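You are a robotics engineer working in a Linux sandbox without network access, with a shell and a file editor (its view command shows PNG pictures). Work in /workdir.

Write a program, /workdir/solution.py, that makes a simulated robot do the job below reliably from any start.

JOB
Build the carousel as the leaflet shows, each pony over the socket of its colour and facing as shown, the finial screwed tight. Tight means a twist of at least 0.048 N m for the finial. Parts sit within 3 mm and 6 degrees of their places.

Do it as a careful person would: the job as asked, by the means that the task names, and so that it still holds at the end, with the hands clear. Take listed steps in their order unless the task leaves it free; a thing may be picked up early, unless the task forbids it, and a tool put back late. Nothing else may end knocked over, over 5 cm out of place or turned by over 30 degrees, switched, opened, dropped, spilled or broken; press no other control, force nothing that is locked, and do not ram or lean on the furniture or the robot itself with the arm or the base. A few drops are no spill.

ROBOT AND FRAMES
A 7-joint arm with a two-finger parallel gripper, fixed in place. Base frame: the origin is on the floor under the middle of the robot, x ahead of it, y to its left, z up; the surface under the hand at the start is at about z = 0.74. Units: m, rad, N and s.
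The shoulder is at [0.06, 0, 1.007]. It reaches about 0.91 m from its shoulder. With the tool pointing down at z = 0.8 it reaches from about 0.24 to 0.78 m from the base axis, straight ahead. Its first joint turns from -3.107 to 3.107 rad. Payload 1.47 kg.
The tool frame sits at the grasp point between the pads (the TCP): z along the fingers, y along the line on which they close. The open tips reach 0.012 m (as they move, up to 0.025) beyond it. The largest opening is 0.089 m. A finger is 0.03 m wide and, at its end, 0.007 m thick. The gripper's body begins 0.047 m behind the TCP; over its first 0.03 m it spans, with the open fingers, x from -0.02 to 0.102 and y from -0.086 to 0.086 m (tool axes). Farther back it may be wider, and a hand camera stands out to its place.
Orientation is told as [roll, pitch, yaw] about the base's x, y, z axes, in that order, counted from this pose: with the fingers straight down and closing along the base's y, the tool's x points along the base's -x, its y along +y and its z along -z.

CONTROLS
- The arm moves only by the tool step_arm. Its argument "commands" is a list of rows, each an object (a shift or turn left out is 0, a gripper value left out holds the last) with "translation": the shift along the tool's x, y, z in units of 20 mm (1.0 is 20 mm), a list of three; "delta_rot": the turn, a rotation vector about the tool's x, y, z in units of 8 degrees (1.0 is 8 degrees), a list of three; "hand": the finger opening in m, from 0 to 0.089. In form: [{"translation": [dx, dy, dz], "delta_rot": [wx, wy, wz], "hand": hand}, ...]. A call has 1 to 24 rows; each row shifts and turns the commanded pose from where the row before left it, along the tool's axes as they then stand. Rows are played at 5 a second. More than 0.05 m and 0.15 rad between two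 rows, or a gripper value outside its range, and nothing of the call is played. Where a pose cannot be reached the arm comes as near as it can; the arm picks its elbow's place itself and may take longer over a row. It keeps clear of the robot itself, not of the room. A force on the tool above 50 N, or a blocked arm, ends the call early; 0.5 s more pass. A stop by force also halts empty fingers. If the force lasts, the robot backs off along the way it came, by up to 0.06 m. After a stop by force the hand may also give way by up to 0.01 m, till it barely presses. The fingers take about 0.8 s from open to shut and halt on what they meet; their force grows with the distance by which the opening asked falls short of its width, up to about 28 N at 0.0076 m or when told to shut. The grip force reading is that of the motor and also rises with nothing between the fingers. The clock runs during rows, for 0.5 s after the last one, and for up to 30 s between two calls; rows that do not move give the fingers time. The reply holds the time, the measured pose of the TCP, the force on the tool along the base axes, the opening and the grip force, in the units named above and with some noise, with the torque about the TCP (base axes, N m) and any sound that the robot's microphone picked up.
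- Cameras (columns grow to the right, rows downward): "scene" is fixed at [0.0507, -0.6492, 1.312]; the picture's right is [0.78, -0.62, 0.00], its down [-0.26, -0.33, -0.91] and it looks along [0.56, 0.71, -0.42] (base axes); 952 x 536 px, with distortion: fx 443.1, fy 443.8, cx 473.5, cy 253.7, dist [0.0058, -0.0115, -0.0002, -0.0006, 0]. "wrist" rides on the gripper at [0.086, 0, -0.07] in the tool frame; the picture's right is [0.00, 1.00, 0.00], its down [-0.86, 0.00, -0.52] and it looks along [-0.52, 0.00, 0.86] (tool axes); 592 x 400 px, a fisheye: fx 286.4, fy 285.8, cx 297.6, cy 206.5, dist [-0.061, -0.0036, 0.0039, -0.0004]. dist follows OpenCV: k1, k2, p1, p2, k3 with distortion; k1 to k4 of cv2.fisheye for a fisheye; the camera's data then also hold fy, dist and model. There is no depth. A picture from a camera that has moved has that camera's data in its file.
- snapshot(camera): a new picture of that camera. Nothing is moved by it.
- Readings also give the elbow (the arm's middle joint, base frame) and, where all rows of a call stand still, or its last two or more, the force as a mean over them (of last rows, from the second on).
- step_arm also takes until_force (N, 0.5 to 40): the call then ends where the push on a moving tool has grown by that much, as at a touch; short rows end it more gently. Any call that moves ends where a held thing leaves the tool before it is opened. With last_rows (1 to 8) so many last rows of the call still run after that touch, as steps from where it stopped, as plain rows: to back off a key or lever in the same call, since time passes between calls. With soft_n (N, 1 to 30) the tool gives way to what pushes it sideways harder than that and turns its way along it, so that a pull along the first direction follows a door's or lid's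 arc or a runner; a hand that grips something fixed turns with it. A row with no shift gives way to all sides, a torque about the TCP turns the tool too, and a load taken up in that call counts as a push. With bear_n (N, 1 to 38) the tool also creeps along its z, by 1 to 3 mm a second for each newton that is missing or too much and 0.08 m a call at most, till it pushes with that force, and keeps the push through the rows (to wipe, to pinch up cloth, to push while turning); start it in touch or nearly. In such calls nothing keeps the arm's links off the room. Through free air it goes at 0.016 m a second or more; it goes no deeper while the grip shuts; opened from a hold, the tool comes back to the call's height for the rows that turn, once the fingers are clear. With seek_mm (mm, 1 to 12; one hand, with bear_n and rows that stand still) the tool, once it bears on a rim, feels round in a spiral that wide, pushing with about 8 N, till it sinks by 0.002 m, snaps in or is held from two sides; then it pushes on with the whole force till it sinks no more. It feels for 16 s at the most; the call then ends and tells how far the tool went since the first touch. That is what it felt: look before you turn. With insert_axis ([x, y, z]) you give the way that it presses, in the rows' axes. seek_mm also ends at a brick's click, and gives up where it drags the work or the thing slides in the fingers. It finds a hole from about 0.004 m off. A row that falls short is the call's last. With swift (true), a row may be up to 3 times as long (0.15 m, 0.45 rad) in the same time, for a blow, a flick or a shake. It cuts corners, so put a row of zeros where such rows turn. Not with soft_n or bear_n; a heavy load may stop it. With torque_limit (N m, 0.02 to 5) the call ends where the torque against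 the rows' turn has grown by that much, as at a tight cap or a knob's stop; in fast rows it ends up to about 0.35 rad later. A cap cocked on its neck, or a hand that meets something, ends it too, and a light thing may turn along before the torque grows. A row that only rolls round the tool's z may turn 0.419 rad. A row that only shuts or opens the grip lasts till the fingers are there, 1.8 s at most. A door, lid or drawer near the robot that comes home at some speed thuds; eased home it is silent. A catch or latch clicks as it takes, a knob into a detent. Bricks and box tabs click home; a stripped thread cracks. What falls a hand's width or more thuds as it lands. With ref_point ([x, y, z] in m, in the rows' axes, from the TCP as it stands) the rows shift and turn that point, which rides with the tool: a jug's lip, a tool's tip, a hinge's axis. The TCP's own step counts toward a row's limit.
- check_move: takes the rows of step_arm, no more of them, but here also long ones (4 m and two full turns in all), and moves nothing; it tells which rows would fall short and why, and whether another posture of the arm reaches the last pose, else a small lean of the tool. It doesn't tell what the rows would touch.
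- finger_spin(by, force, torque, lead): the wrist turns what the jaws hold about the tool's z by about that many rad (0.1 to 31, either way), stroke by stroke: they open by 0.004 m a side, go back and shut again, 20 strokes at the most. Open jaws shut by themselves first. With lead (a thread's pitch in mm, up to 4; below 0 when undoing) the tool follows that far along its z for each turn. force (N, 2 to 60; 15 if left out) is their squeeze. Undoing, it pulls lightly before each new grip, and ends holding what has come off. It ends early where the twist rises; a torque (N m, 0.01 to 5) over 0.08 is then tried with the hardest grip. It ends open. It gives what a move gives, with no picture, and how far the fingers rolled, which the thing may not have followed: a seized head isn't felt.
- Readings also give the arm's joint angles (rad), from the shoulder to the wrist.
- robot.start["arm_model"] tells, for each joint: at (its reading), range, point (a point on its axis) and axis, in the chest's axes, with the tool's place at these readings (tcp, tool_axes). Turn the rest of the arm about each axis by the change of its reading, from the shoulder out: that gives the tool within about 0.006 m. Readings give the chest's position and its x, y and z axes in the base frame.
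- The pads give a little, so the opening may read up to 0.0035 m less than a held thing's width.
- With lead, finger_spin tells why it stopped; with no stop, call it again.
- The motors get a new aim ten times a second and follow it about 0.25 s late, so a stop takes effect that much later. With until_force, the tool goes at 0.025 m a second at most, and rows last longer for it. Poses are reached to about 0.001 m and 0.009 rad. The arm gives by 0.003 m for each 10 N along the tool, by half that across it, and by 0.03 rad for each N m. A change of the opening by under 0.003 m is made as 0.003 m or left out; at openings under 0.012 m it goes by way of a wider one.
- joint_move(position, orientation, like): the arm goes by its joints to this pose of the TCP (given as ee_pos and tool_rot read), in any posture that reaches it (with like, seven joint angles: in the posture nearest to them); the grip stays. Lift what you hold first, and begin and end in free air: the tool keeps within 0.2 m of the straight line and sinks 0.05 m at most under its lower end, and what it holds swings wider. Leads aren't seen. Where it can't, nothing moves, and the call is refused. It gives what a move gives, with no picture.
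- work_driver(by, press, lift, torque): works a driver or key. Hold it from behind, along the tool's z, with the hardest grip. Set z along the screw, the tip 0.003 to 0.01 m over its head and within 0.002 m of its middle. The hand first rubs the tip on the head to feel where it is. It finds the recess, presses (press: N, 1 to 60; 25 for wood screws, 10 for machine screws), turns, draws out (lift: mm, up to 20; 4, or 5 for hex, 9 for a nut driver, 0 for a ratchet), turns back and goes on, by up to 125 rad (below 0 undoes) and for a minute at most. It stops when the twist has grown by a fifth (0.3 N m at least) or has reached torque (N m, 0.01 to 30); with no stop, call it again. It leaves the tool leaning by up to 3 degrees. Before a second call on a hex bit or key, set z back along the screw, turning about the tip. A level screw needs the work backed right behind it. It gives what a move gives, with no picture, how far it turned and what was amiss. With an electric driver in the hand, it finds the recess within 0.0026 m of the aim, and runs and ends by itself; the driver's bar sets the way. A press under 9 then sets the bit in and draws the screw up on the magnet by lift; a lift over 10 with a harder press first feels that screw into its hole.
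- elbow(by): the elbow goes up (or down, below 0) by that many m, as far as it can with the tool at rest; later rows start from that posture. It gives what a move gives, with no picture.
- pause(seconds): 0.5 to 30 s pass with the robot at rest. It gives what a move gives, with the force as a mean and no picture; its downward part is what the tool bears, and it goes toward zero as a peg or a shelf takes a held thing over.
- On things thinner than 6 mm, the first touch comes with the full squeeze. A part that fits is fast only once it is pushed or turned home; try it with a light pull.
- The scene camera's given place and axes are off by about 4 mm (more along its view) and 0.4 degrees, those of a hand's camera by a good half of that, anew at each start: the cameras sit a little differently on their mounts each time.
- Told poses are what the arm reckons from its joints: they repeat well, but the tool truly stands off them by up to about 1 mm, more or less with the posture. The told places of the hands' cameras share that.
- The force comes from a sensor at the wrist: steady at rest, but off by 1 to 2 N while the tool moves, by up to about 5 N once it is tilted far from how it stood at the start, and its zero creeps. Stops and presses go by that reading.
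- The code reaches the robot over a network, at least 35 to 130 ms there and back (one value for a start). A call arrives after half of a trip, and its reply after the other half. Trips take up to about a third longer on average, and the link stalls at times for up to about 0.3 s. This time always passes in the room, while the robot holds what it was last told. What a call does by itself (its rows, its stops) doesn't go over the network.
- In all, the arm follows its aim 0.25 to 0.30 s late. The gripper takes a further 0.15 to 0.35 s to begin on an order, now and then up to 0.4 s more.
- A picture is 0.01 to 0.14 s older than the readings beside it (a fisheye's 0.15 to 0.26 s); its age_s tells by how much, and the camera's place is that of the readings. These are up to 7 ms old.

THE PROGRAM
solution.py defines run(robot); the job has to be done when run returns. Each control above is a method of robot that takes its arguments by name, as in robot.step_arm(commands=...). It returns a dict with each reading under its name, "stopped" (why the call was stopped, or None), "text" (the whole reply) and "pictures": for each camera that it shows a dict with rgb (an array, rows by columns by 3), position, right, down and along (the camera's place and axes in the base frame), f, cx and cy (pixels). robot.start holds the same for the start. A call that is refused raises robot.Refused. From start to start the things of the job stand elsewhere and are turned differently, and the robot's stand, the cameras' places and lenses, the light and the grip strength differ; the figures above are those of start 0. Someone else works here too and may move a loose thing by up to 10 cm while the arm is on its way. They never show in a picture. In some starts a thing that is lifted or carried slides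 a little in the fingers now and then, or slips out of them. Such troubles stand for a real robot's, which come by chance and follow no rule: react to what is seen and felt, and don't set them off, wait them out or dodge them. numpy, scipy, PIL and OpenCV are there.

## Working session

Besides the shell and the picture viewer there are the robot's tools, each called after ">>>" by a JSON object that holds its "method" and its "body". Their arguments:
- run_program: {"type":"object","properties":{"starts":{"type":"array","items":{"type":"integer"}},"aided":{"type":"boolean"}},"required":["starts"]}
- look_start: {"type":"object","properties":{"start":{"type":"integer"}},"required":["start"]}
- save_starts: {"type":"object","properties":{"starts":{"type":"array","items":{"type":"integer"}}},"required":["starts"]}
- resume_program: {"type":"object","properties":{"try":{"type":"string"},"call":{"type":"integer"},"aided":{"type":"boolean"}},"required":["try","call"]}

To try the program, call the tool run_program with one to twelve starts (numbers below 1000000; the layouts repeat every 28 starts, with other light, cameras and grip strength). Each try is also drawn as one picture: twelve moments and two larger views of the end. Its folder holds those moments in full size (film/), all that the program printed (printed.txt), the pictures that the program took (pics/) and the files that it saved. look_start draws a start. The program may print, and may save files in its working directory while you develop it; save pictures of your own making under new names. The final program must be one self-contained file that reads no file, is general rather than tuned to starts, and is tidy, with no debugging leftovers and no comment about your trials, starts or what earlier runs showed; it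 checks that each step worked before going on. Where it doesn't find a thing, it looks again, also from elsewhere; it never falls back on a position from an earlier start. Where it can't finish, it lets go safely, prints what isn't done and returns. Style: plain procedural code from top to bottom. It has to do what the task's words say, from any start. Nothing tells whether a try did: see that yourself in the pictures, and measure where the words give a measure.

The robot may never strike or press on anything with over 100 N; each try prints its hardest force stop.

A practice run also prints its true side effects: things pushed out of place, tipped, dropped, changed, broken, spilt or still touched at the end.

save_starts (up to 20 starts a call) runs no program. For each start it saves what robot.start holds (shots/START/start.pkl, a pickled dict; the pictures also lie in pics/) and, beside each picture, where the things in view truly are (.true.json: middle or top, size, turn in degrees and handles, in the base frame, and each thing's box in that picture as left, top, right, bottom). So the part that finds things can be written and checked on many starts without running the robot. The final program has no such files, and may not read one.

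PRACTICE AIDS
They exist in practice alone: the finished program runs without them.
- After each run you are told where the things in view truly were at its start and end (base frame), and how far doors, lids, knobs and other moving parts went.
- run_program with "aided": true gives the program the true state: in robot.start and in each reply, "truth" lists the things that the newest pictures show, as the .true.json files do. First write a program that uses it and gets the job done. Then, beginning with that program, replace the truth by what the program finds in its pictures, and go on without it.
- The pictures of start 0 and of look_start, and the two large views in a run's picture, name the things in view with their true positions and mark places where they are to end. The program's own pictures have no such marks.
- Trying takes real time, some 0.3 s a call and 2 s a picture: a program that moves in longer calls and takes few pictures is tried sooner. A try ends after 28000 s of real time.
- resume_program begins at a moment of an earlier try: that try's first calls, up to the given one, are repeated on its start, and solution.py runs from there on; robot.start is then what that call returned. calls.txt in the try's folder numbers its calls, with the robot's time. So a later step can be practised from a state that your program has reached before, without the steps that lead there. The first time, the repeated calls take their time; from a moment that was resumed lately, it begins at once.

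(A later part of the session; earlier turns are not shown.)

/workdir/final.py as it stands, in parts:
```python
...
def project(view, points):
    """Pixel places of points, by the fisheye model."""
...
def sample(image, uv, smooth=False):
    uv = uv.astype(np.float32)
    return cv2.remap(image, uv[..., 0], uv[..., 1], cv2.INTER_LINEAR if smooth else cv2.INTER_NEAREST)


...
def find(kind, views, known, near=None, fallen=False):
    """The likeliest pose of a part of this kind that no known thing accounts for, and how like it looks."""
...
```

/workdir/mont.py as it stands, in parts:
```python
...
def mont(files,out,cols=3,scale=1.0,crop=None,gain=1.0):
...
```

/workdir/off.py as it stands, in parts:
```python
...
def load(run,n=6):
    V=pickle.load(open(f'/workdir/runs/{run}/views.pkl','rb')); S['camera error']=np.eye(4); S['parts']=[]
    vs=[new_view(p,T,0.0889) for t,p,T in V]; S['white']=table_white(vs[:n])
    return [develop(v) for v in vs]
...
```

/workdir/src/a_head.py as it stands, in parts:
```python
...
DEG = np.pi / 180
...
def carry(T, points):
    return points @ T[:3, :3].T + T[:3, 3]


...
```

```bash
cd /workdir && cat src/e_move.py src/f_grip.py
```

```text
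# ---------------------------------------------------------------- moving

def about(axis, angles):
    return Rotation.from_rotvec(np.outer(angles, np.eye(3)[axis])).as_matrix()


def forward(q):
    """Tool poses, elbows and wrists for rows of joint angles, the third joint being kept at zero."""
    upper = about(2, q[:, 0]) @ about(1, q[:, 1])
    fore = upper @ about(1, q[:, 3])
    hand = fore @ about(2, q[:, 4]) @ about(1, q[:, 5])
    elbow = SHOULDER + upper @ UPPER_ARM
    wrist = elbow + fore @ FOREARM
    T = np.tile(np.eye(4), (len(q), 1, 1))
    T[:, :3, :3] = hand @ about(2, q[:, 6] + np.pi)
    T[:, :3, 3] = wrist + hand @ WRIST_TO_TOOL
    return T, elbow, wrist


def inverse(poses):
    """Joint angles for tool poses, and their strain: 0 is easy, and from 1 on a pose is out of reach."""
    T = np.array(poses)
    a, b = np.linalg.norm(UPPER_ARM), np.linalg.norm(FOREARM)
    bend_a, bend_b = np.arctan2(UPPER_ARM[0], UPPER_ARM[2]), np.arctan2(FOREARM[0], FOREARM[2])
    R = T[:, :3, :3] * [-1, -1, 1]
    flange = T[:, :3, 3] - WRIST_TO_TOOL[2] * R[:, :, 2] - SHOULDER
    q, wrist = np.zeros((len(T), 7)), flange
    for _ in range(16):
        span = np.linalg.norm(wrist, axis=1)
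        d = np.clip(span, 0.1, a + b - 1e-4)
        q[:, 0] = np.arctan2(wrist[:, 1], wrist[:, 0])
        q[:, 1] = np.arccos(wrist[:, 2] / span) - np.arccos((a * a + d * d - b * b) / (2 * a * d)) - bend_a
        q[:, 3] = np.arccos((d * d - a * a - b * b) / (2 * a * b)) + bend_a - bend_b
        M = (about(2, q[:, 0]) @ about(1, q[:, 1] + q[:, 3])).transpose(0, 2, 1) @ R
        q[:, 4] = np.arctan2(M[:, 1, 2], M[:, 0, 2])
        q[:, 5] = np.arccos(np.clip(M[:, 2, 2], -1, 1))
        q[:, 6] = np.arctan2(M[:, 2, 1], -M[:, 2, 0])
        link = R[:, :, 0] * np.cos(q[:, 6:]) - R[:, :, 1] * np.sin(q[:, 6:])
        wrist, before = flange - WRIST_TO_TOOL[0] * link, wrist
    strains = [(span - 0.58) / 0.058, (0.3 - span) / 0.07, (0.26 - np.hypot(wrist[:, 0], wrist[:, 1])) / 0.1,
               (np.abs(q[:, 6]) - 2.4) / 0.5, (0.7 - q[:, 5]) / 0.35, (q[:, 5] - 2.3) / 0.4,
               (np.abs(q[:, 4]) - 1.2) / 0.6, (np.abs(q[:, 0]) - 2.4) / 0.4,
               np.linalg.norm(wrist - before, axis=1) / MM]
    return q, np.max(strains, 0)


def room(without=()):
    """Points on the surfaces of all known things, and of the robot's own stand."""
    things = bodies(without) + [(S['shapes']['stand'], shift(*SHOULDER))]
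    return np.vstack([carry(T, p['skin']) for shape, T in things for p in shape if p['facing'] is None])


def clearance(shape, T, points):
    """How far a shape stays from the points, up to 3 cm."""
    local = carry(back(T), points[np.abs(points - T[:3, 3]).max(1) < 0.36])
    least = 0.03
    for p in shape:
        if p['facing'] is None:
            offset = local - p['centre']
            near = local[np.einsum('ij,ij->i', offset, offset) < (p['radius'] + least) ** 2]
            least = (near @ p['planes'][:, :3].T + p['planes'][:, 3]).max(1).min(initial=least)
    return least


def height_of(shape, T):
    """How far a shape's lowest point is above the table."""
    return min(carry(T, p['points'])[:, 2].min() for p in shape) - TABLE


def leeway(T, points):
    """How far the hand and what it holds would be from the table and the points, with the tool at T."""
    moving = [(hand_shape(S['opening']), T)] + [(shape, T @ grip) for shape, grip in S['held']]
    return min(min(clearance(shape, at, points), height_of(shape, at)) for shape, at in moving)


def forearm_clear(q, points):
    _, elbow, wrist = forward(q)
    tall = points[points[:, 2] > wrist[:, 2].min() - 0.08]
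    centres = np.vstack([wrist + t * (elbow - wrist) for t in (0, 0.2, 0.4, 0.6)])
    tall = tall[np.linalg.norm(tall[:, :2] - SHOULDER[:2], axis=1) > 0.12]
    return centres[:, 2].min() > TABLE + 0.08 and (not len(tall) or cdist(centres, tall).min() > 0.08)


def heard(reply):
    """Takes in the readings of a move, and tells whether it ran to its end."""
    S['now'], S['opening'] = reply, reply['grip_width']
    S['tool'] = frame(Rotation.from_euler('xyz', reply['tool_rot']).as_matrix() * [-1, 1, -1], reply['ee_pos'])
    if reply.get('stopped'):
        S['aim'] = S['tool']
    return not reply.get('stopped')


def between(A, B, step=0.04):
    """Evenly spaced poses on the straight way from A to B, ending with B."""
    D = back(A) @ B
    spin = spin_of(D)
    count = int(max(np.linalg.norm(D[:3, 3]) / step, np.linalg.norm(spin) / 0.14)) + 1
    return [A @ shift(*D[:3, 3] * t) @ turn(*spin * t) for t in np.arange(1, count + 1) / count]


def follow(poses, step=0.04, **options):
    """Moves the tool along straight lines through the poses, and tells whether it got to the end."""
    way = [S['aim']]
    for T in poses:
        way += between(way[-1], T, step)
    moves = [back(A) @ B for A, B in zip(way, way[1:])]
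    rows = [{'translation': (D[:3, 3] / 0.02).tolist(), 'delta_rot': (spin_of(D) / (8 * DEG)).tolist()} for D in moves]
    S['aim'] = way[-1]
    return all(heard(S['robot'].step_arm(commands=rows[i:i + 24], **options)) for i in range(0, len(rows), 24))


def set_fingers(opening):
    heard(S['robot'].step_arm(commands=[{'hand': float(np.clip(opening, 0, OPEN))}]))


def settle(T):
    """Puts the arm, which is at or near T, into the posture that all planning counts on."""
    angles = Rotation.from_matrix(T[:3, :3] * [-1, 1, -1]).as_euler('xyz')
    S['aim'] = T
    return heard(S['robot'].joint_move(position=T[:3, 3].tolist(), orientation=angles.tolist(),
                                       like=inverse([T])[0][0].tolist()))


def raised(T, height):
    """The pose lifted to a height, and drawn toward the robot as far as its reach demands."""
    inward = unit(np.append(SHOULDER[:2] - T[:2, 3], 0))
    lift = max(height - T[2, 3], 0)
    poses = [shift(*inward * d + (0, 0, lift)) @ T for d in np.arange(0, 1.5 * lift + 1e-9, 0.01)]
    return poses[np.argmax(inverse(poses)[1] < 0.95)]


def route(goal):
    """The lowest way to the goal that is clear: up, across by the joints, and down. None if there is none."""
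    points = room()
    least = [min(leeway(T, points) - 3 * MM, 15 * MM) for T in (S['aim'], goal)]
    low = min(S['aim'][2, 3], goal[2, 3])
    for height in [low, *np.arange(low + 0.025, 1.22, 0.025)]:
        start, end = raised(S['aim'], height), raised(goal, height)
        q = inverse([start, end])[0]
        count = int(np.abs((q[1] - q[0]) * [1.3, 1.5, 1, 1.3, 1, 1, 1]).max() / 0.11) + 1
        fine = list(forward(np.linspace(*q, 3 * count + 1))[0])
        up, down = between(S['aim'], start, 0.015), between(end, goal, 0.015)
        q, strain = inverse(up + fine + down)
        needs = [max(least) if count > 2 else min(least)] * len(fine) + [least[0]] * len(up) + [least[1]] * len(down)
        if (strain[len(up):].max() < 1.3 and forearm_clear(q, points)
                and all(leeway(T, points) > need for T, need in zip(fine + up + down, needs))):
            return [start] + fine[3:-1:3] + [end]
    return None


def travel(goal):
    way = route(goal)
    if way is None:
        raise RuntimeError('no clear way')
    if not (follow(way) and settle(way[-1]) and (np.allclose(way[-1], goal) or follow([goal]))):
        raise RuntimeError('stopped on the way')


def look():
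    heard(S['robot'].pause(seconds=0.5))
    view = new_view(S['robot'].snapshot(camera='wrist')['pictures']['wrist'], S['tool'], S['opening'])
    return develop(view) if 'white' in S else view


# ---------------------------------------------------------------- choosing a grip

def family(kind):
    return 'pony' if kind.endswith('pony') else kind


def holds(kind, upright, final):
    """Ways to have a part between the pads, as (cost, tool pose in the part's frame, width)."""
    width, low, high, heights = GRIPS[family(kind)]
    line = np.outer(np.arange(low, high, 0.5) + 0.25, (0, 0, MM))
    tilts = [a for a in range(-60, 61, 5) if upright or abs(a) > 25]
    sides, depths = (-9, -5, 0, 5, 9), (12, 8, 5, 3)
    if kind == 'finial' and final:
        tilts, sides = [0], [0]
    ways = [(0, width, line, product([0], heights, [0], tilts, sides, depths))]
    if family(kind) == 'pony':
        flank = np.vstack([p['skin'][p['skin'][:, 1] > 7.9 * MM] for p in S['shapes'][kind] if p['colour']])
        ways = [(0, 16, flank, product((-12, 0, 12, 18, 24), (24, 30, 36, 42), (0, 180), tilts, [0], [12]))]
        if not final:
            ways.append((30, width, line, product([-4], heights, (-90, 90), tilts, sides, depths)))
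    found = []
    for extra, width, contact, choices in ways:
        reach = finger_reach((width - 1) * MM) / MM
        for ahead, height, yaw, tilt, side, depth in choices:
            G = shift(ahead * MM, 0, height * MM) @ aim(yaw * DEG, tilt * DEG) @ shift(side * MM, 0, (depth - reach) * MM)
            x, _, z = carry(back(G), contact).T / MM
            inside = np.min([reach - z, 36 - reach + z, 15 - np.abs(x), (11 - np.abs(x) + 0.8 * (reach - z)) / 1.3], 0)
            touch = np.clip(inside / 2, 0, 1).sum() / 2
            if touch > 2:
                cost = extra + 0.25 * abs(tilt) + 0.25 * abs(tilt - 25) + abs(side) + 200 / touch + 0.2 * abs(ahead)
                found.append((cost + 0.2 * abs(height - heights[0]), G, width * MM))
    return found


def hand_gap(hand, T, points):
    """The hand's clearance, in which the slim fingertips may come nearer than the rest."""
    return min(2.5 * clearance(hand[:2], T, points), clearance(hand[2:], T, points), AMPLE)


def stance(poses, lift, hands, points, ample):
    """Which of these tool poses is easiest and leaves the hand room to come and go from above, and its cost."""
    poses = np.array(poses)
    corners = np.vstack([p['points'] for p in hands[-1]])
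    lowest = (poses[:, 2, :3] @ corners.T).min(1) + poses[:, 2, 3] - TABLE
    usable = np.flatnonzero((poses[:, 2, 2] < -0.45) & (np.abs(poses[:, 2, 1]) < 0.15) & (lowest > TIP_GAP))
    best = np.inf, None
    if len(usable):
        q, strain = inverse([*poses[usable], *(shift(z=lift) @ poses[usable])])
        strain = np.maximum(strain.reshape(2, -1).max(0), 0)
        costs = 25 * strain ** 2 + np.abs(q[:len(usable), 6]) + 4 * np.abs(q[:len(usable), 4])
        for i in np.argsort(costs):
            gap, cost = ample, costs[i] if strain[i] < 1 else np.inf
            for hand, height in [(hand, 0) for hand in hands] + [(hands[0], lift * t) for t in (0.25, 0.6, 1)]:
                if cost < best[0] - 1:
                    gap = min(gap, hand_gap(hand, shift(z=height) @ poses[usable[i]], points))
                    cost = costs[i] + 0.15 / gap - 0.15 / ample if gap > MARGIN else np.inf
            if cost < best[0] - 1 and forearm_clear(q[i:i + 1], points):
                best = cost, usable[i]
    return best


def choose_grip(part, seats, lift, final):
    """The tool's poses for taking a part and for setting it on one of the seats, or None if there are none."""
    kind, P = part['kind'], part['pose']
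    spins = [turn(z=a * DEG) for a in SPINS.get(family(kind), range(0, 360, 15))]
    upright = lean_of(P) < 20 * DEG
    ends = [P]
    if kind in LENGTHS and not upright:
        ends.append(P @ shift(z=LENGTHS[kind] * MM) @ turn(np.pi * np.cos(np.pi / 8), np.pi * np.sin(np.pi / 8)))
    points = room(without=[part])
    own = np.vstack([p['skin'] for p in shape_of(part) if p['facing'] is None])
    spike = carry(back(seats[0]), points)
    spike = spike[(np.hypot(spike[:, 0], spike[:, 1]) < (0.011 if len(spins) > 1 else 0.11)) & (spike[:, 2] > 0) & final]
    options = []
    for (cost, G, width), slide in product(holds(kind, upright, final), SLIDES.get(kind, [0]) if final else [0]):
        shut, ajar, let_go = hand_shape(width - MM), hand_shape(width + RELEASE), shift(z=slide * MM)
        gap = hand_gap(ajar, let_go @ G, spike) if cost < 140 else 0
        if gap > MARGIN and clearance(shut[2:] + ajar[:2], G, own) > 1.5 * MM:
            options.append((cost + 0.15 / gap + 0.25 * slide + 6 * bool(slide), gap, G, width, let_go))
    best, tried = (np.inf, None), {}
    for cost, gap, G, width, let_go in sorted(options, key=lambda option: option[0]):
        direction = tuple(G[:3, 1:3].round(2).flat)
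        if cost > best[0] - 3 or tried.get(direction, 0) > 2:
            continue
        shut, ajar, wide = (hand_shape(width + extra) for extra in (-MM, RELEASE, APPROACH))
        takes = [end @ spin @ G for end in ends for spin in spins]
        if not any(T[2, 2] < -0.45 and height_of(shut, T) > TIP_GAP for T in takes[:1 if upright else None]):
            continue
        tried[direction] = tried.get(direction, 0) + 1
        taking, i = stance(takes, RISE, [wide, shut], points, AMPLE)
        if cost + taking < best[0]:
            goals = [seat @ let_go @ spin @ G for seat in seats for spin in spins]
            setting, j = stance(goals, lift - let_go[2, 3], [ajar], points, gap)
            if cost + taking + setting < best[0]:
                best = cost + taking + setting, {'take': takes[i], 'goal': goals[j], 'width': width, 'slide': let_go[2, 3],
                                                 'pose': ends[i // len(spins)], 'seat': seats[j // len(spins)]}
    return best[1]
```

```bash
cd /workdir && cat src/g_job.py src/z_dev.py x.py
```

```text
# ---------------------------------------------------------------- looking round

def parts_of(kind):
    return [part for part in S['parts'] if part['kind'] == kind]


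def viewpoint(point, distance, yaw, tilts=(0, 15, -15, 30)):
    """A clear tool pose from which the camera sees the point, on about this side of it."""
    points = room()
    for turned, tilt, more in sorted(product(np.arange(-180, 180, 20), tilts, (0, 0.04, 0.08, 0.14)),
                                     key=lambda c: abs(c[0]) + abs(c[1]) + 400 * c[2]):
        T = shift(*point) @ aim(yaw + turned * DEG, tilt * DEG) @ shift(*-(CAMERA + (distance + more) * SIGHT))
        if inverse([T])[1][0] < 0.9 and leeway(T, points) > 0.02:
            return T
    raise RuntimeError('no place to look from')


def bearing(point):
    return np.arctan2(point[1], point[0] - SHOULDER[0])


def survey():
    views = []
    for azimuth in np.arange(-45, 106, 30) * DEG:
        travel(shift(SHOULDER[0], 0, 1.06) @ turn(z=azimuth) @ shift(0.48) @ aim(-90 * DEG, 12 * DEG))
        views.append(look())
    return views


def take_stock():
    follow([raised(S['aim'], 1.06)])
    views = survey()
    S['white'] = table_white(views)
    views = [develop(view) for view in views]
    for kind in STOCK:
        T, score = find(kind, views, bodies())
        S['parts'].append({'kind': kind, 'pose': T if score > 0.35 else None})
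    S['base'] = parts_of('foot')[0]
    rack = parts_of('full rack')[0]
    rack['kind'] = 'rack'
    S['parts'] += [{'kind': 'pole', 'pose': rack['pose'] @ shift(x * MM, 0, 5 * MM)} for x in (-66, -22, 22, 66)]
    for kind, distance, yaws in (('deck', 0.2, (130, 0, -130)), ('foot', 0.3, (-135, -45, 45, 135))):
        middle = parts_of(kind)[0]['pose'][:3, 3]
        for yaw in yaws:
            travel(viewpoint(middle, distance, bearing(middle) + yaw * DEG))
            views.append(look())
    calibrate(views, [parts_of(kind)[0] for kind in ('foot', 'deck', 'roof')])
    for part in S['parts']:
        measure(part, views[:6])


def measure(part, views, slack=None):
    if slack is None:
        slack = [0.02, 0.02, 0.1 * MM, 0, 0, 0 if part['kind'] in ROUND else 0.3]
    T, share, count = fit(views, shape_of(part), part['pose'], slack, bodies(without=[part]))
    if share > 0.45 and count > 15:
        place(part, T)
    return share > 0.45 and count > 15


def place(part, T):
    """Notes a part's new pose; what is mounted on the base goes with the base."""
    if part is S['base']:
        for rider in S['parts']:
            if 'step' in rider:
                rider['pose'] = T @ back(part['pose']) @ rider['pose']
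    part['pose'] = T


# ---------------------------------------------------------------- assembling

def mounted(kind, socket):
    return next((part for part in S['parts'] if part.get('step') == (kind, socket)), None)


def seat_of(kind, socket):
    """Where a part sits when it is mounted, and where it first meets the rod, the socket or the pole."""
    base = S['base']['pose']
    if socket is None:
        return base @ shift(z=ON_ROD[kind] * MM), base @ shift(z=ROD_TOP * MM)
    base = base @ turn(z=socket * 90 * DEG) @ shift(SOCKET_RADIUS) @ turn(z=90 * DEG)
    if kind == 'pole':
        return base @ shift(z=SOCKET_FLOOR * MM), base @ shift(z=SOCKET_TOP * MM)
    top = frame(base[:3, :3], carry(mounted('pole', socket)['pose'], np.array([0, 0, LENGTHS['pole'] * MM])))
    if family(kind) == 'pony':
        return base @ shift(z=(SOCKET_TOP + LENGTHS[SOCKETS[socket][2]] - BELLY) * MM), top @ shift(z=-BELLY * MM)
    return base @ shift(z=SOCKET_TOP * MM), top


def check_hold(part, view, slack):
    shape, grip = S['held'][0]
    T = view['tool'] @ grip
    across = unit(np.cross(view['tool'][:3, 1], T[:3, 2]))
    axes = np.column_stack([across, np.cross(T[:3, 2], across), T[:3, 2]])
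    spin = 0.02 if part['kind'] in ('deck', 'column', 'roof') else 0.002
    pads = carry(view['tool'], np.array([0, 0, 0.015]))
    T, share, count = fit([view], shape, T, [slack, 0.2 * MM, slack, 0.002, slack / 0.03, spin], bodies(),
                          axes=axes, pivot=pads)
    S['held'] = [(shape, back(view['tool']) @ T)]
    return share


def pick(part, plan):
    set_fingers(plan['width'] + APPROACH)
    views = []
    if plan['take'][2, 0] < -0.2:
        travel(viewpoint(part['pose'][:3, 3], 0.2, yaw_of(plan['take']), (15, 0, 30)))
        views.append(look())
    travel(shift(z=RISE) @ plan['take'])
    if not measure(part, views + [look()]):
        raise RuntimeError('not where it was')
    take = part['pose'] @ back(plan['pose']) @ plan['take']
    follow([shift(z=0.04) @ take])
    if not follow([take], 5 * MM, until_force=6):
        raise RuntimeError('met something')
    set_fingers(0)
    if abs(S['opening'] - plan['width'] + MM) > 4 * MM:
        raise RuntimeError('missed')
    grip = back(S['tool']) @ part['pose']
    grip[1, 3] = (back(take) @ part['pose'])[1, 3]
    S['held'] = [(shape_of(part), grip)]
    part['pose'] = None
    check_hold(part, look(), 0.1 * MM)
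    follow([shift(z=0.02) @ take], 5 * MM)
    follow([shift(z=RISE) @ take])


def tool_for(seat, plan, kind):
    """The tool pose near the planned one that puts the held part on the seat."""
    grip = S['held'][0][1]
    if family(kind) != 'pony':
        seat = seat @ turn(z=yaw_of(back(seat) @ plan['goal'] @ grip))
    return seat @ back(grip)


def thread(entry, depth):
    """Feels for the way in, first at the entry and then in widening rings round it; gives the offset that worked."""
    rings = [(0, 0)] + [(r * MM, a) for r, count in ((2.2, 6), (4.4, 11)) for a in np.arange(count) * 2 * np.pi / count]
    for radius, angle in rings:
        aside = shift(radius * np.cos(angle), radius * np.sin(angle))
        follow([shift(z=4 * MM) @ aside @ entry])
        if follow([shift(z=-depth) @ aside @ entry], 1.5 * MM, until_force=4):
            return aside
        follow([shift(z=5 * MM) @ S['aim']])
    raise RuntimeError('found no way in')


def inspect(part):
    point = carry(S['base']['pose'], np.array([0, 0, 0.05]))
    travel(viewpoint(point, 0.25, yaw_of(S['tool']), (10, 0, 20, -10)))
    view = look()
    measure(S['base'], [view])
    for pole in parts_of('pole'):
        if 'step' in pole:
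            measure(pole, [view], [0.05 * MM, 0.05 * MM, 0.05 * MM, 0.02, 0.02, 0])
    if part['kind'] not in ('pole', 'deck'):
        measure(part, [view], [0.3 * MM, 0.3 * MM, MM, 0.005, 0.005, 0 if part['kind'] in ROUND else 0.3])


def mount(kind, socket):
    part = next(part for part in parts_of(kind) if 'step' not in part)
    seat, entry = seat_of(kind, socket)
    plan = choose_grip(part, [seat], entry[2, 3] - seat[2, 3] + HOVER, True)
    if plan is None:
        raise RuntimeError('no grip')
    part['pose'] = plan['pose']
    pick(part, plan)
    travel(shift(z=HOVER) @ tool_for(entry, plan, kind))
    view = look()
    check_hold(part, view, 0.3 * MM)
    measure(S['base'], [view], [0.3 * MM, 0.3 * MM, 0.1 * MM, 0, 0, 0.01 * (S['base']['kind'] == 'base')])
    seat, entry = (tool_for(T, plan, kind) for T in seat_of(kind, socket))
    if kind == 'finial':
        return finial(entry)
    aside = thread(entry, 9 * MM)
    goal = aside @ shift(z=plan['slide']) @ seat
    if goal[2, 3] + 4 * MM > S['aim'][2, 3] or follow([shift(z=4 * MM) @ goal], 5 * MM, until_force=8):
        if kind in ('column', 'roof'):
            follow([shift(z=-6 * MM) @ goal], 1 * MM, until_force=3)
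        else:
            follow([shift(z=0.5 * MM) @ goal], 1.5 * MM, until_force=3)
    heard(S['robot'].pause(seconds=0.5))
    T = shift(z=-plan['slide']) @ S['tool'] @ S['held'][0][1]
    set_fingers(plan['width'] + RELEASE)
    S['held'] = []
    follow([shift(z=entry[2, 3] + HOVER + 0.01 - S['aim'][2, 3]) @ S['aim']], 0.02)
    seat = seat_of(kind, socket)[0]
    log('  seated at', f1((back(seat) @ T)[:3, 3]))
    part['pose'], part['step'] = seat @ turn(z=yaw_of(back(seat) @ T)), (kind, socket)
    if kind == 'deck':
        S['base'].update(kind='base', pose=part['pose'] @ shift(z=-ON_ROD['deck'] * MM))
        part['pose'] = np.zeros((4, 4))
        S['parts'] = [other for other in S['parts'] if other is not part]
    inspect(part)


def run(robot):
    S.update({'robot': robot, 'hands': {}, 'held': [], 'parts': [], 'shapes': part_shapes(), 'camera error': np.eye(4)})
    heard(robot.start)
    S['aim'] = S['tool']
    take_stock()
    for kind, socket in STEPS:
        mount(kind, socket)


# ================================================================ DEV
import pickle, time, traceback, os
LOG = None; VIEWS = []; TRUTH = {}
def log(*a):
    print(*a, file=LOG); LOG.flush()
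def f1(v, k=1000, n=1): return '(' + ' '.join('%.*f' % (n, x * k) for x in np.ravel(v)) + ')'
class Spy:
    def __init__(s, r): s.r = r; s.start = r.start; s.n = 0
    def __getattr__(s, name):
        def call(**kw):
            s.n += 1
            r = getattr(s.r, name)(**kw)
            if r.get('truth') is not None and name == 'snapshot': TRUTH['now'] = r['truth']
            if name not in ('snapshot', 'check_move') and (r.get('stopped') or 'bear_n' in kw or name in ('finger_spin',) or VERBOSE):
                T = frame(Rotation.from_euler('xyz', r['tool_rot']).as_matrix() * [-1, 1, -1], r['ee_pos'])
                log('  #%d' % s.n, name[:4], len(kw.get('commands', [])), kw.get('until_force', ''), 'z %.4f' % T[2, 3], 'e', f1(T[:3, 3] - S['aim'][:3, 3]), 'F', f1(r['ft_force'], 1), 'w %.1f' % (r['grip_width'] * 1000), short(r.get('stopped')))
            if name == 'finger_spin': log(r['text'][:600])
            for line in r['text'].splitlines():
                if 'sound' in line.lower() or 'thud' in line: log('  #%d SOUND' % s.n, line[:100])
            return r
        return call
VERBOSE = False
SEEN = set()
def short(t):
    if not t: return ''
    k = ''.join(c for c in t if not c.isdigit()); new = k not in SEEN; SEEN.add(k)
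    return t[:300] if new else t[:50]
def near_truth(kind, T):
    kind = kind.replace('base', 'foot'); c = np.vstack([p['points'] for p in S['shapes'][kind]]); c = carry(T, (c.min(0) + c.max(0)) / 2)
    o = [t for t in TRUTH.get('now', []) if kind.split()[-1].replace('roof', 'canopy') in t['name']]
    if not o: return ''
    t = min(o, key=lambda t: np.linalg.norm(t['centre'] - c))
    return 'err' + f1(c - t['centre']) + ' tilt %s/%.1f' % (t['tilt'], lean_of(T) / DEG) + (' dyaw %.0f' % (wrap(yaw_of(T) - t['yaw'] * DEG) / DEG) if 'pony' in kind else '')
def wrapfn(name, after=None, before=None):
    f = globals()[name]
    def g(*a, **k):
        c = before(*a, **k) if before else None
        r = f(*a, **k)
        if after: after(r, c, *a, **k)
        return r
    globals()[name] = g
LAST = {}
def _look(v, c):
    VIEWS.append({**{k: v[k] for k in ('raw', 'told', 'tool', 'opening', 'focal', 'middle', 'dist')}, 'n': S['robot'].n, 'step': LAST.get('step'),
                  'grip': [g for _, g in S['held']], 'parts': [dict(p) for p in S['parts']], 'truth': TRUTH.get('now'), 'cam': S['camera error']})
wrapfn('look', _look)
wrapfn('fit', lambda r, c, *a, **k: LAST.update(fit=r))
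wrapfn('measure', lambda r, c, part, views, *a, **k: len(views) < 4 and log('  #%d measure' % S['robot'].n, part['kind'], r, '%.2f %d' % LAST['fit'][1:], 'd', f1(LAST['fit'][0][:3, 3] - c[:3, 3]), '%.1f' % (wrap(yaw_of(LAST['fit'][0]) - yaw_of(c)) / DEG), near_truth(part['kind'], LAST['fit'][0])), lambda part, *a, **k: part['pose'])
wrapfn('check_hold', lambda r, c, part, view, *a: log('  #%d hold' % S['robot'].n, '%.2f %d' % LAST['fit'][1:], 'd', f1(S['held'][0][1][:3, 3] - c[:3, 3]), f1(spin_of(S['held'][0][1] @ back(c)), 1 / DEG), 'w %.1f' % (S['opening'] * 1000), near_truth(part['kind'], view['tool'] @ S['held'][0][1])), lambda *a: S['held'][0][1])
wrapfn('choose_grip', lambda r, c, part, *a: log('  plan', 'none' if r is None else 'tilt %.0f slide %.0f org %s j7 %s' % (np.arcsin(r['goal'][2, 0]) / DEG, r['slide'] * 1000, f1((back(r['take']) @ r['pose'])[:3, 3], n=0), f1(inverse([r['take'], r['goal']])[0][:, 6], 1)), '%.1fs' % (time.time() - c)), lambda *a: time.time())
wrapfn('calibrate', lambda *a: log('cam', f1(S['camera error'][:3, 3]), f1(spin_of(S['camera error']))))
wrapfn('find', lambda r, c, kind, *a, **k: LAST.get('step') is None and LAST.setdefault('stock', []).append('%s %.2f' % (kind[:7], r[1])))
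wrapfn('take_stock', lambda *a: log(' | '.join(LAST['stock'])))
def _mount(kind, socket):
    LAST['step'] = (kind, socket); log('STEP', kind, socket, '#%d' % S['robot'].n, 't=%.0f real=%.0f' % (S['now']['clock'], time.time() - LAST['t0']))
    pickle.dump({k: S[k] for k in ('parts', 'camera error', 'white', 'aim')}, open('state_%d.pkl' % S['robot'].n, 'wb'))
wrapfn('mount', None, _mount)
_run = run
def run(robot):
    global LOG
    LOG = open('log.txt', 'w'); LAST['t0'] = time.time()
    try:
        _run(Spy(robot))
        if 'extra' in globals(): extra()
    except Exception:
        log(traceback.format_exc()[-500:])
    log('END t=%.0f real=%.0f' % (S['now']['clock'], time.time() - LAST['t0']))
    for v in VIEWS: v['raw'] = cv2.imencode('.png', v['raw'])[1] if KEEP else None
    pickle.dump((VIEWS, S.get('white')), open('views.pkl', 'wb'))
KEEP = True
STEPS = STEPS[:2] + STEPS[-3:]
SLIDES['column'] = (0,)
def finial(entry):
    global VERBOSE
    VERBOSE = True
    follow([shift(z=4 * MM) @ entry])
    follow([shift(z=-14 * MM) @ entry], 0.8 * MM, until_force=2)
    log('entry z', entry[2, 3], 'org', f1((S['tool'] @ S['held'][0][1])[:3, 3] - S['base']['pose'][:3, 3]))
    look()
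    for i in range(4):
        r = S['robot'].finger_spin(by=6.3, force=15, torque=0.065, lead=1.25); heard(r)
        S['held'] = []; look()
        log([(t['name'], t['centre'], t['yaw']) for t in TRUTH['now'] if t['centre'][2] > 0.8])
    S['aim'] = S['tool']
    follow([shift(z=0.05) @ S['aim']]); look()
```

```bash
cd /workdir && ls . runs shots start0 | head -120 && cat dv.py t2.py mont.py && cat runs/010_start0/log.txt | tail -60
```

```text
.:
__pycache__
ba.py
build.sh
cs.py
dev1.py
dv.py
ed.py
final.py
fitshape.py
k0.npy
lib.py
mont.py
mv.py
off.py
pics
rect.py
runs
rv.py
shots
solution.py
src
start0
t1.py
t2.py
t3.py
t4.py
t5.py
t6.py
v
x.py

runs:
002_start1
004_start0
005_start0
006_start0
007_start0
007_start16
007_start2
007_start21
007_start9
008_start0
009_start0
010_start0

shots:
0
1
10
11
12
13
14
15
16
17
18
19
2
20
21
22
23
24
25
26
27
3
4
5
6
7
8
9

start0:
pics
exec(open('off.py').read()); exec(open('src/g_job.py').read())
def loadrun(run):
    V,S['white']=pickle.load(open(f'/workdir/runs/{run}/views.pkl','rb')); out={}
    for v in V:
        v['raw']=cv2.imdecode(v['raw'],1); v['eye']=v['told']@V[-1]['cam']; v['held']=[(S['shapes'][v['step'][0]],g) for g in v['grip']]
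        out[v['n']]=v
    S['camera error']=V[-1]['cam']
    return out
def use(v):
    S['parts']=[dict(p) for p in v['parts']]; S['held']=list(v['held']); return v if 'labels' in v else develop(v)
def show(v,scale=1,crop=None):
    use(v); im=overlay(v,bodies()+[(s,v['tool']@g) for s,g in v['held']],scale,crop).copy(); cv2.putText(im,str(v['n']),(4,14),0,0.5,(0,255,255),1); return im
exec(open('off.py').read())
vs=load('007_start2')[:6]
frees=[v['clear'] for v in vs]; sh=S['shapes']['roof']
sd=seeds(vs,frees,RED,0.758,0.0547,None,5); print(sd)
for dx in np.arange(-.03,.031,.01):
    print([round(max(likeness(vs[4:],frees[4:],sh,shift(sd[0,0]+dx,sd[0,1]+dy,TABLE)@turn(z=a*DEG)) for a in range(0,60,15)),2).item() for dy in np.arange(-.03,.031,.01)])
print(find('roof',vs,[]))
ims=[]
for v in vs[2:]:
    x,y=np.meshgrid(np.arange(-.1,.3,.0013),np.arange(.85,.45,-.0013)); uv=project(v,np.dstack([x,y,0*x+.758]))
    ims.append(sample(v['raw'][:,:,::-1]//(2-v['clear'][...,None]).astype(np.uint8),uv,True))
mont(ims,'v/a.png',4)
import sys,cv2,numpy as np
def mont(files,out,cols=3,scale=1.0,crop=None,gain=1.0):
    ims=[]
    for f in files:
        im=cv2.imread(f) if isinstance(f,str) else f
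        if crop: im=im[crop[1]:crop[3],crop[0]:crop[2]]
        im=cv2.resize(im,None,fx=scale,fy=scale,interpolation=cv2.INTER_CUBIC if scale>1 else cv2.INTER_AREA)
        im=np.clip(im*float(gain),0,255).astype(np.uint8)
        if isinstance(f,str): cv2.putText(im,f.split('/')[-1][:-4],(4,14),0,0.5,(0,255,255),1)
        ims.append(im)
    h=max(i.shape[0] for i in ims); w=max(i.shape[1] for i in ims)
    ims=[np.pad(i,((0,h-i.shape[0]),(0,w-i.shape[1]),(0,0))) for i in ims]
    while len(ims)%cols: ims.append(np.zeros_like(ims[0]))
    cv2.imwrite(out,np.vstack([np.hstack(ims[i:i+cols]) for i in range(0,len(ims),cols)]))
chest position: [-0.0, 0.0, 1.0069]
chest axes: [[1.0, 0.0, 0.0], [0.0, 1.0, 0.0], [0.0, 0.0, 1.0]]
fingers rolled: 6.301
strokes: 4
  #209 paus 0  z 0.9679 e (-0.1 -0.2 -0.6) F (0.2 0.1 0.1) w 38.2 
[('carousel foot', [0.473, -0.046, 0.84], 177.0), ('striped column', [0.473, -0.046, 0.841], -116.0)]
  #211 fing 0  z 0.9666 e (-0.9 -0.2 -1.9) F (0.2 0.2 0.4) w 38.2 
clock: 398.6
ee_pos: [0.4725, -0.0462, 0.9666]
tool_rot: [-0.014, 0.005, 2.925]
ft_force: [0.2, 0.2, 0.4]
mean force: [0.35, 0.26, 0.38]
torque: [-0.03, 0.04, 0.0]
grip_width: 0.0382
grasp_force: 0.1
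joint angles: [-0.065, -0.182, -0.049, 2.239, 0.003, 1.077, 0.099]
elbow: [0.058, -0.0029, 1.305]
chest position: [-0.0, 0.0, 1.0069]
chest axes: [[1.0, 0.0, 0.0], [0.0, 1.0, 0.0], [0.0, 0.0, 1.0]]
fingers rolled: 6.301
strokes: 4
  #212 paus 0  z 0.9666 e (-0.9 -0.2 -1.9) F (0.3 0.5 0.4) w 38.2 
[('carousel foot', [0.473, -0.046, 0.84], 177.0), ('striped column', [0.473, -0.046, 0.841], -116.0)]
  #214 fing 0  z 0.9660 e (-1.0 -0.3 -2.5) F (0.4 0.2 0.4) w 38.2 
clock: 429.3
ee_pos: [0.4724, -0.0463, 0.966]
tool_rot: [-0.024, 0.007, 2.904]
ft_force: [0.4, 0.2, 0.4]
mean force: [0.4, 0.22, 0.3]
torque: [-0.04, 0.06, -0.01]
grip_width: 0.0382
grasp_force: 0.0
joint angles: [-0.058, -0.185, -0.061, 2.246, 0.014, 1.07, 0.112]
elbow: [0.058, -0.0029, 1.305]
chest position: [-0.0, 0.0, 1.0069]
chest axes: [[1.0, 0.0, 0.0], [0.0, 1.0, 0.0], [0.0, 0.0, 1.0]]
fingers rolled: 6.301
strokes: 4
  #215 paus 0  z 0.9660 e (-1.0 -0.3 -2.5) F (0.6 0.2 0.2) w 38.2 
[('carousel foot', [0.473, -0.046, 0.84], 177.0), ('striped column', [0.473, -0.046, 0.841], -116.0)]
  #217 fing 0  z 0.9642 e (-0.2 -0.7 -4.3) F (0.2 -0.3 0.4) w 38.2 
clock: 459.8
ee_pos: [0.4732, -0.0467, 0.9642]
tool_rot: [-0.038, 0.011, 2.888]
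ft_force: [0.2, -0.3, 0.4]
mean force: [0.28, -0.21, 0.46]
torque: [0.03, 0.04, -0.01]
grip_width: 0.0382
grasp_force: 0.0
joint angles: [-0.058, -0.185, -0.07, 2.251, 0.028, 1.059, 0.113]
elbow: [0.0571, -0.0042, 1.305]
chest position: [-0.0, 0.0, 1.0069]
chest axes: [[1.0, 0.0, 0.0], [0.0, 1.0, 0.0], [0.0, 0.0, 1.0]]
fingers rolled: 6.301
strokes: 4
  #218 paus 0  z 0.9642 e (-0.2 -0.6 -4.3) F (0.3 -0.1 0.5) w 38.2 
[('carousel foot', [0.473, -0.046, 0.84], 177.0), ('striped column', [0.473, -0.046, 0.841], -116.0)]
  #220 step 2  z 1.0147 e (-0.5 -0.3 0.5) F (0.5 -0.3 0.5) w 38.2 
  #221 paus 0  z 1.0144 e (-0.4 -0.4 0.2) F (0.4 -0.1 0.1) w 38.2 
END t=463 real=447
```

```bash
cd /workdir && cat off.py rect.py | head -80; ls shots/3 shots/3/pics; python3 -c "
import json
d=json.load(open('shots/3/pics/'+[f for f in __import__('os').listdir('shots/3/pics') if 'scene' in f and 'true' in f][0]))
print(str(d)[:1800])"
```

```text
import pickle, sys, time, glob, os
for f in ('a_head','b_shapes','c_vision','d_find','e_move','f_grip'): exec(compile(open(f'/workdir/src/{f}.py').read(),f,'exec'))
import lib
from mont import mont
np.set_printoptions(suppress=True,precision=2,linewidth=200)
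S.update(hands={},held=[],parts=[],shapes=part_shapes()); S['camera error']=np.eye(4)
PAL=np.array([(128,128,128),(0,0,255),(255,0,0),(0,200,0),(0,255,255),(200,100,255),(160,0,120),(60,130,190),(0,0,0),(255,255,255),(30,30,30)],np.uint8)
def load(run,n=6):
    V=pickle.load(open(f'/workdir/runs/{run}/views.pkl','rb')); S['camera error']=np.eye(4); S['parts']=[]
    vs=[new_view(p,T,0.0889) for t,p,T in V]; S['white']=table_white(vs[:n])
    return [develop(v) for v in vs]
def overlay(view,items,scale=2,crop=None):
    im=cv2.resize(np.clip(view['rgb']*1.3,0,255).astype(np.uint8)[:,:,::-1],None,fx=scale,fy=scale,interpolation=cv2.INTER_CUBIC)
    for i,(shape,T) in enumerate(items):
        at,n,c=outline(view,shape,T,items[:i]+items[i+1:]+hand_bodies(view,False))
        if not len(at): continue
        off=borders(view,at,n,c,3)
        for u,o in zip(project(view,at),off):
            cv2.circle(im,tuple(np.round(((u+.5)*scale-.5)*16).astype(int)),12,(0,255,0) if abs(o)<0.7 else (0,200,255) if abs(o)<1.5 else (0,0,255) if np.isfinite(o) else (255,0,255),-1,cv2.LINE_AA,4)
    return im if crop is None else im[crop[1]*scale:crop[3]*scale,crop[0]*scale:crop[2]*scale]
from lib import *
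import sys
br=np.array([0.7314,-0.28,0.74]); bl=np.array([0.6847,0.1381,0.74])
u=(br-bl)/np.linalg.norm(br-bl); n=np.array([0.9938,0.111,0]); up=n*0.529+np.array([0,0,0.848])
def rect(png,a0,a1,b0,b1,s):
    c=loadpic(png); a,b=np.meshgrid(np.arange(a0,a1,s),np.arange(b1,b0,-s))
    uv=project(c,bl+a[...,None]*u+b[...,None]*up).astype(np.float32)
    return cv2.remap(c['rgb'][:,:,::-1],uv[...,0],uv[...,1],cv2.INTER_CUBIC)
d='runs/004_start0/pics/'
cv2.imwrite('v/a.png',rect(d+'003_wrist.png',-0.01,0.43,-0.01,0.31,0.0004))
cv2.imwrite('v/b.png',np.hstack([rect(d+'017_wrist.png',0,0.21,0.08,0.19,0.00022),rect(d+'012_wrist.png',0.21,0.42,0.08,0.19,0.00022)]))
shots/3:
pics
start.pkl

shots/3/pics:
000_scene.json
000_scene.png
000_scene.true.json
000_wrist.json
000_wrist.png
000_wrist.true.json
{'time_s': 0.0, 'things': [{'name': 'carousel foot', 'centre': [0.469, 0.335, 0.84], 'size': [0.176, 0.176, 0.201], 'yaw': -49.0, 'tilt': 0, 'foot_top_z': [0.74, 0.941], 'box': [474, 217, 548, 303]}, {'name': 'bearing ring', 'centre': [0.32, 0.4, 0.744], 'size': [0.038, 0.038, 0.008], 'yaw': -174.0, 'tilt': 0, 'foot_top_z': [0.74, 0.748], 'box': [488, 323, 505, 341]}, {'name': 'carousel deck', 'centre': [0.394, 0.572, 0.757], 'size': [0.157, 0.157, 0.034], 'yaw': -35.0, 'tilt': 0, 'foot_top_z': [0.74, 0.774], 'box': [380, 282, 450, 348]}, {'name': 'carousel pole', 'centre': [0.629, 0.229, 0.797], 'size': [0.008, 0.008, 0.104], 'yaw': -32.0, 'tilt': 0, 'foot_top_z': [0.745, 0.849], 'box': [535, 186, 544, 210]}, {'name': 'short bead', 'centre': [0.809, 0.22, 0.746], 'size': [0.019, 0.019, 0.012], 'yaw': -136.0, 'tilt': 0, 'foot_top_z': [0.74, 0.752], 'box': [519, 164, 526, 171]}, {'name': 'wooden pony', 'centre': [0.871, 0.133, 0.768], 'size': [0.068, 0.016, 0.056], 'yaw': 101.0, 'tilt':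 0, 'foot_top_z': [0.74, 0.796], 'box': [536, 138, 557, 156]}, {'name': 'carousel pole', 'centre': [0.666, 0.205, 0.797], 'size': [0.008, 0.008, 0.104], 'yaw': -32.0, 'tilt': 0, 'foot_top_z': [0.745, 0.849], 'box': [541, 175, 549, 199]}, {'name': 'long bead', 'centre': [0.618, 0.294, 0.754], 'size': [0.019, 0.019, 0.028], 'yaw': -121.0, 'tilt': 0, 'foot_top_z': [0.74, 0.768], 'box': [509, 212, 518, 224]}, {'name': 'wooden pony', 'centre': [0.759, 0.061, 0.768], 'size': [0.068, 0.016, 0.056], 'yaw': 172.0, 'tilt': 0, 'foot_top_z': [0.74, 0.796], 'box': [574, 160, 588, 179]}, {'name': 'carousel pole', 'centre': [0.703, 0.182, 0.797], 'size': [0.008, 0.008, 0.104], 'yaw': -32.0, 'tilt': 0, 'foot_top_z': [0.745, 0.849], 'box': [546, 163, 553, 189]}, {'name': 'short bead', 'centre': [0.708, 0.3
```

```bash
cd /workdir && cat > t7.py <<'E'
from lib import *
import json
from mont import mont
ims=[]
for s in range(28):
    d=json.load(open(f'shots/{s}/pics/000_scene.true.json'))
    L=[t for t in d['things'] if 'leaf' in t['name']]
    if not L: print(s,'none'); continue
    t=L[0]; 
    if s<2: print(t)
    b=t['box']; im=cv2.imread(f'shots/{s}/pics/000_scene.png')[max(b[1],0):b[3],max(b[0],0):b[2]]
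    print(s,b[2]-b[0],b[3]-b[1],end=' | ')
    ims.append(cv2.resize(im,(240,200),interpolation=cv2.INTER_CUBIC))
mont(ims,'v/a.png',7)
E
python3 t7.py
```

```text
0 none
1 none
2 none
3 none
4 none
5 none
6 none
7 none
8 none
9 none
10 none
11 none
12 none
13 none
14 none
15 none
16 none
17 none
18 none
19 none
20 none
21 none
22 none
23 none
24 none
25 none
26 none
27 noneTraceback (most recent call last):
  File "/workdir/t7.py", line 14, in <module>
    mont(ims,'v/a.png',7)
    ~~~~^^^^^^^^^^^^^^^^^
  File "/workdir/mont.py", line 11, in mont
    h=max(i.shape[0] for i in ims); w=max(i.shape[1] for i in ims)
ValueError: max() iterable argument is empty
```

View /workdir/v/a.png

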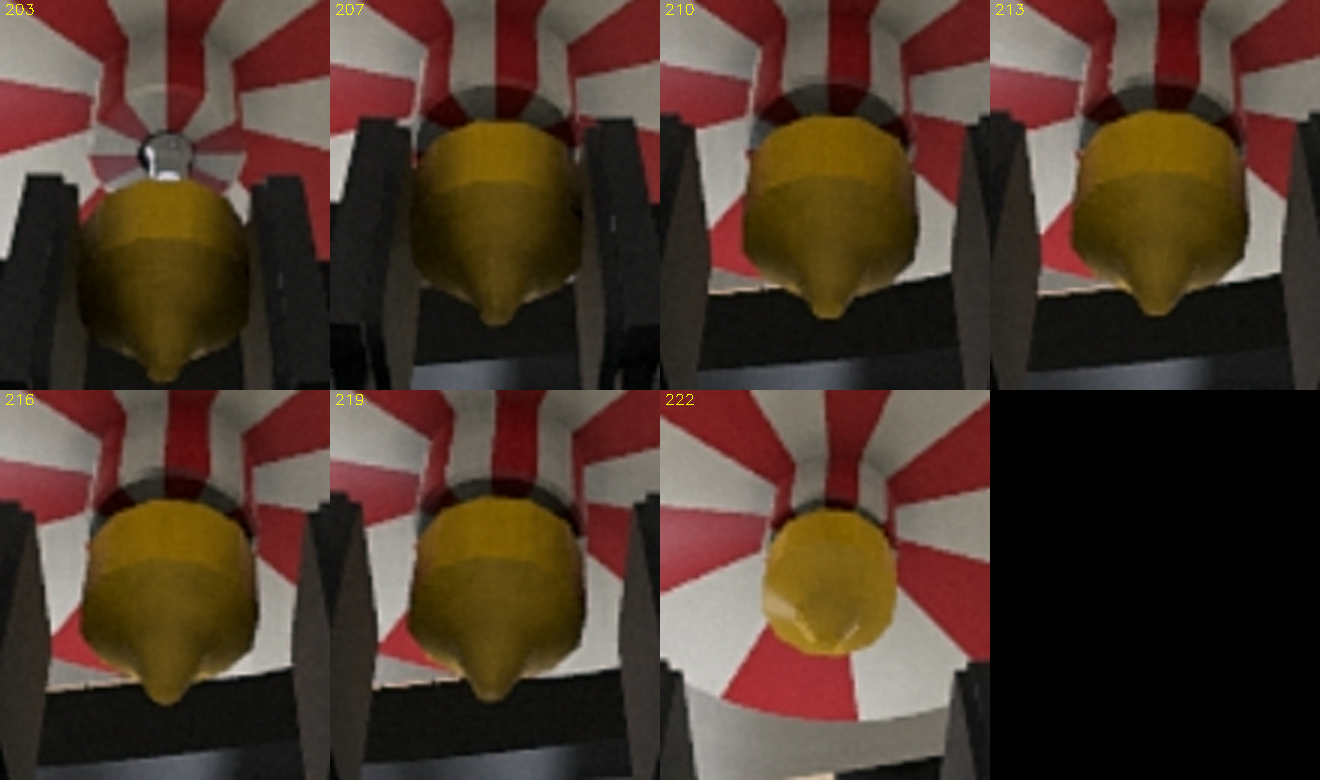

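```bash
cd /workdir && cat > t7.py <<'E'
exec(open('off.py').read())
def rectleaf(vs,T,s=0.0009):
    u,v=np.meshgrid(np.arange(-.21,.21,s),np.arange(.31,0,-s))
    P=carry(T,np.dstack([v*np.sin(32*DEG),-u,v*np.cos(32*DEG)]))
    best=np.zeros(u.shape); out=np.zeros(u.shape+(3,),np.uint8)
    for w in vs:
        uv=project(w,P); area=np.abs(np.cross(np.gradient(uv,axis=0),np.gradient(uv,axis=1)))*sample(w['clear']*1.0,uv)
        im=sample(np.clip(w['rgb']*1.2,0,255).astype(np.uint8)[:,:,::-1],uv,True); m=area>best; out[m]=im[m]; best[m]=area[m]
    return out
if __name__=='__main__':
  ims=[]
  for r in (0,2,9,16,21):
    vs=load('007_start%d'%r); T,sc=find('leaflet',vs[:6],[]); print(r,sc,T[:3,3]); ims.append(rectleaf(vs,T))
  mont(ims,'v/a.png',3)
E
python3 t7.py 2>&1 | grep -v Warn
```

```text
  uv=project(w,P); area=np.abs(np.cross(np.gradient(uv,axis=0),np.gradient(uv,axis=1)))*sample(w['clear']*1.0,uv)
0 0.5457377198754607 [ 0.71 -0.08  0.74]
2 0.515627270689334 [0.58 0.48 0.74]
9 0.5725221816047426 [0.57 0.7  0.74]
16 0.5068255681694261 [0.47 0.61 0.74]
21 0.6109343492936944 [0.64 0.49 0.74]
```

View /workdir/v/a.png

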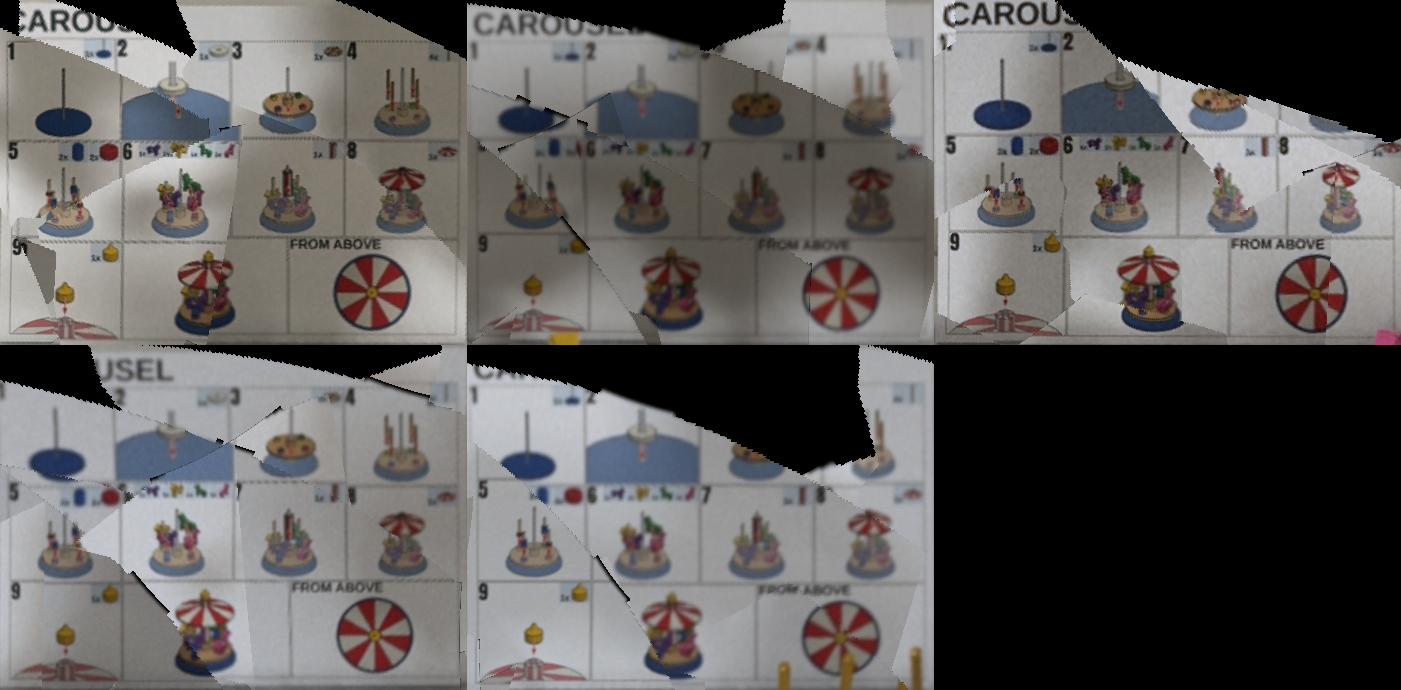

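```bash
cd /workdir && tail -8 runs/010_start0/calls.txt | cut -c1-200; cat > solution.py <<'E'
def run(robot):
    def show(r):
        print(' | '.join(l for l in r['text'].splitlines() if not l.startswith(('chest','joint','elbow','clock','mean','grasp'))))
    for i in range(6):
        r = robot.finger_spin(by=6.3, force=15, torque=0.065, lead=1.0)
        show(r); print(r['stopped'], [k for k in r if k not in ('text',)] if i==0 else '')
        if r['stopped'] or r.get('fingers rolled', 6.3) < 6: break
    r = robot.finger_spin(by=1, force=15, torque=0.065, lead=1.0); show(r)
    r = robot.step_arm(commands=[{'hand': 0}]); show(r)
    for i in range(6):
        r = robot.step_arm(commands=[{'delta_rot': [0, 0, 0.25]}, {}, {}, {}]); print(r['torque'], r['tool_rot'], r['stopped'])
        if abs(r['torque'][2]) > 0.07: break
    robot.step_arm(commands=[{'hand': 0.04}])
    robot.step_arm(commands=[{'translation': [0, 0, -2]}] * 2)
E
```

```text
215 430.4 s pause
216 430.5 s snapshot
217 459.8 s finger_spin
218 460.9 s pause
219 461.0 s snapshot
220 462.1 s step_arm
221 463.2 s pause
222 463.4 s snapshot
```

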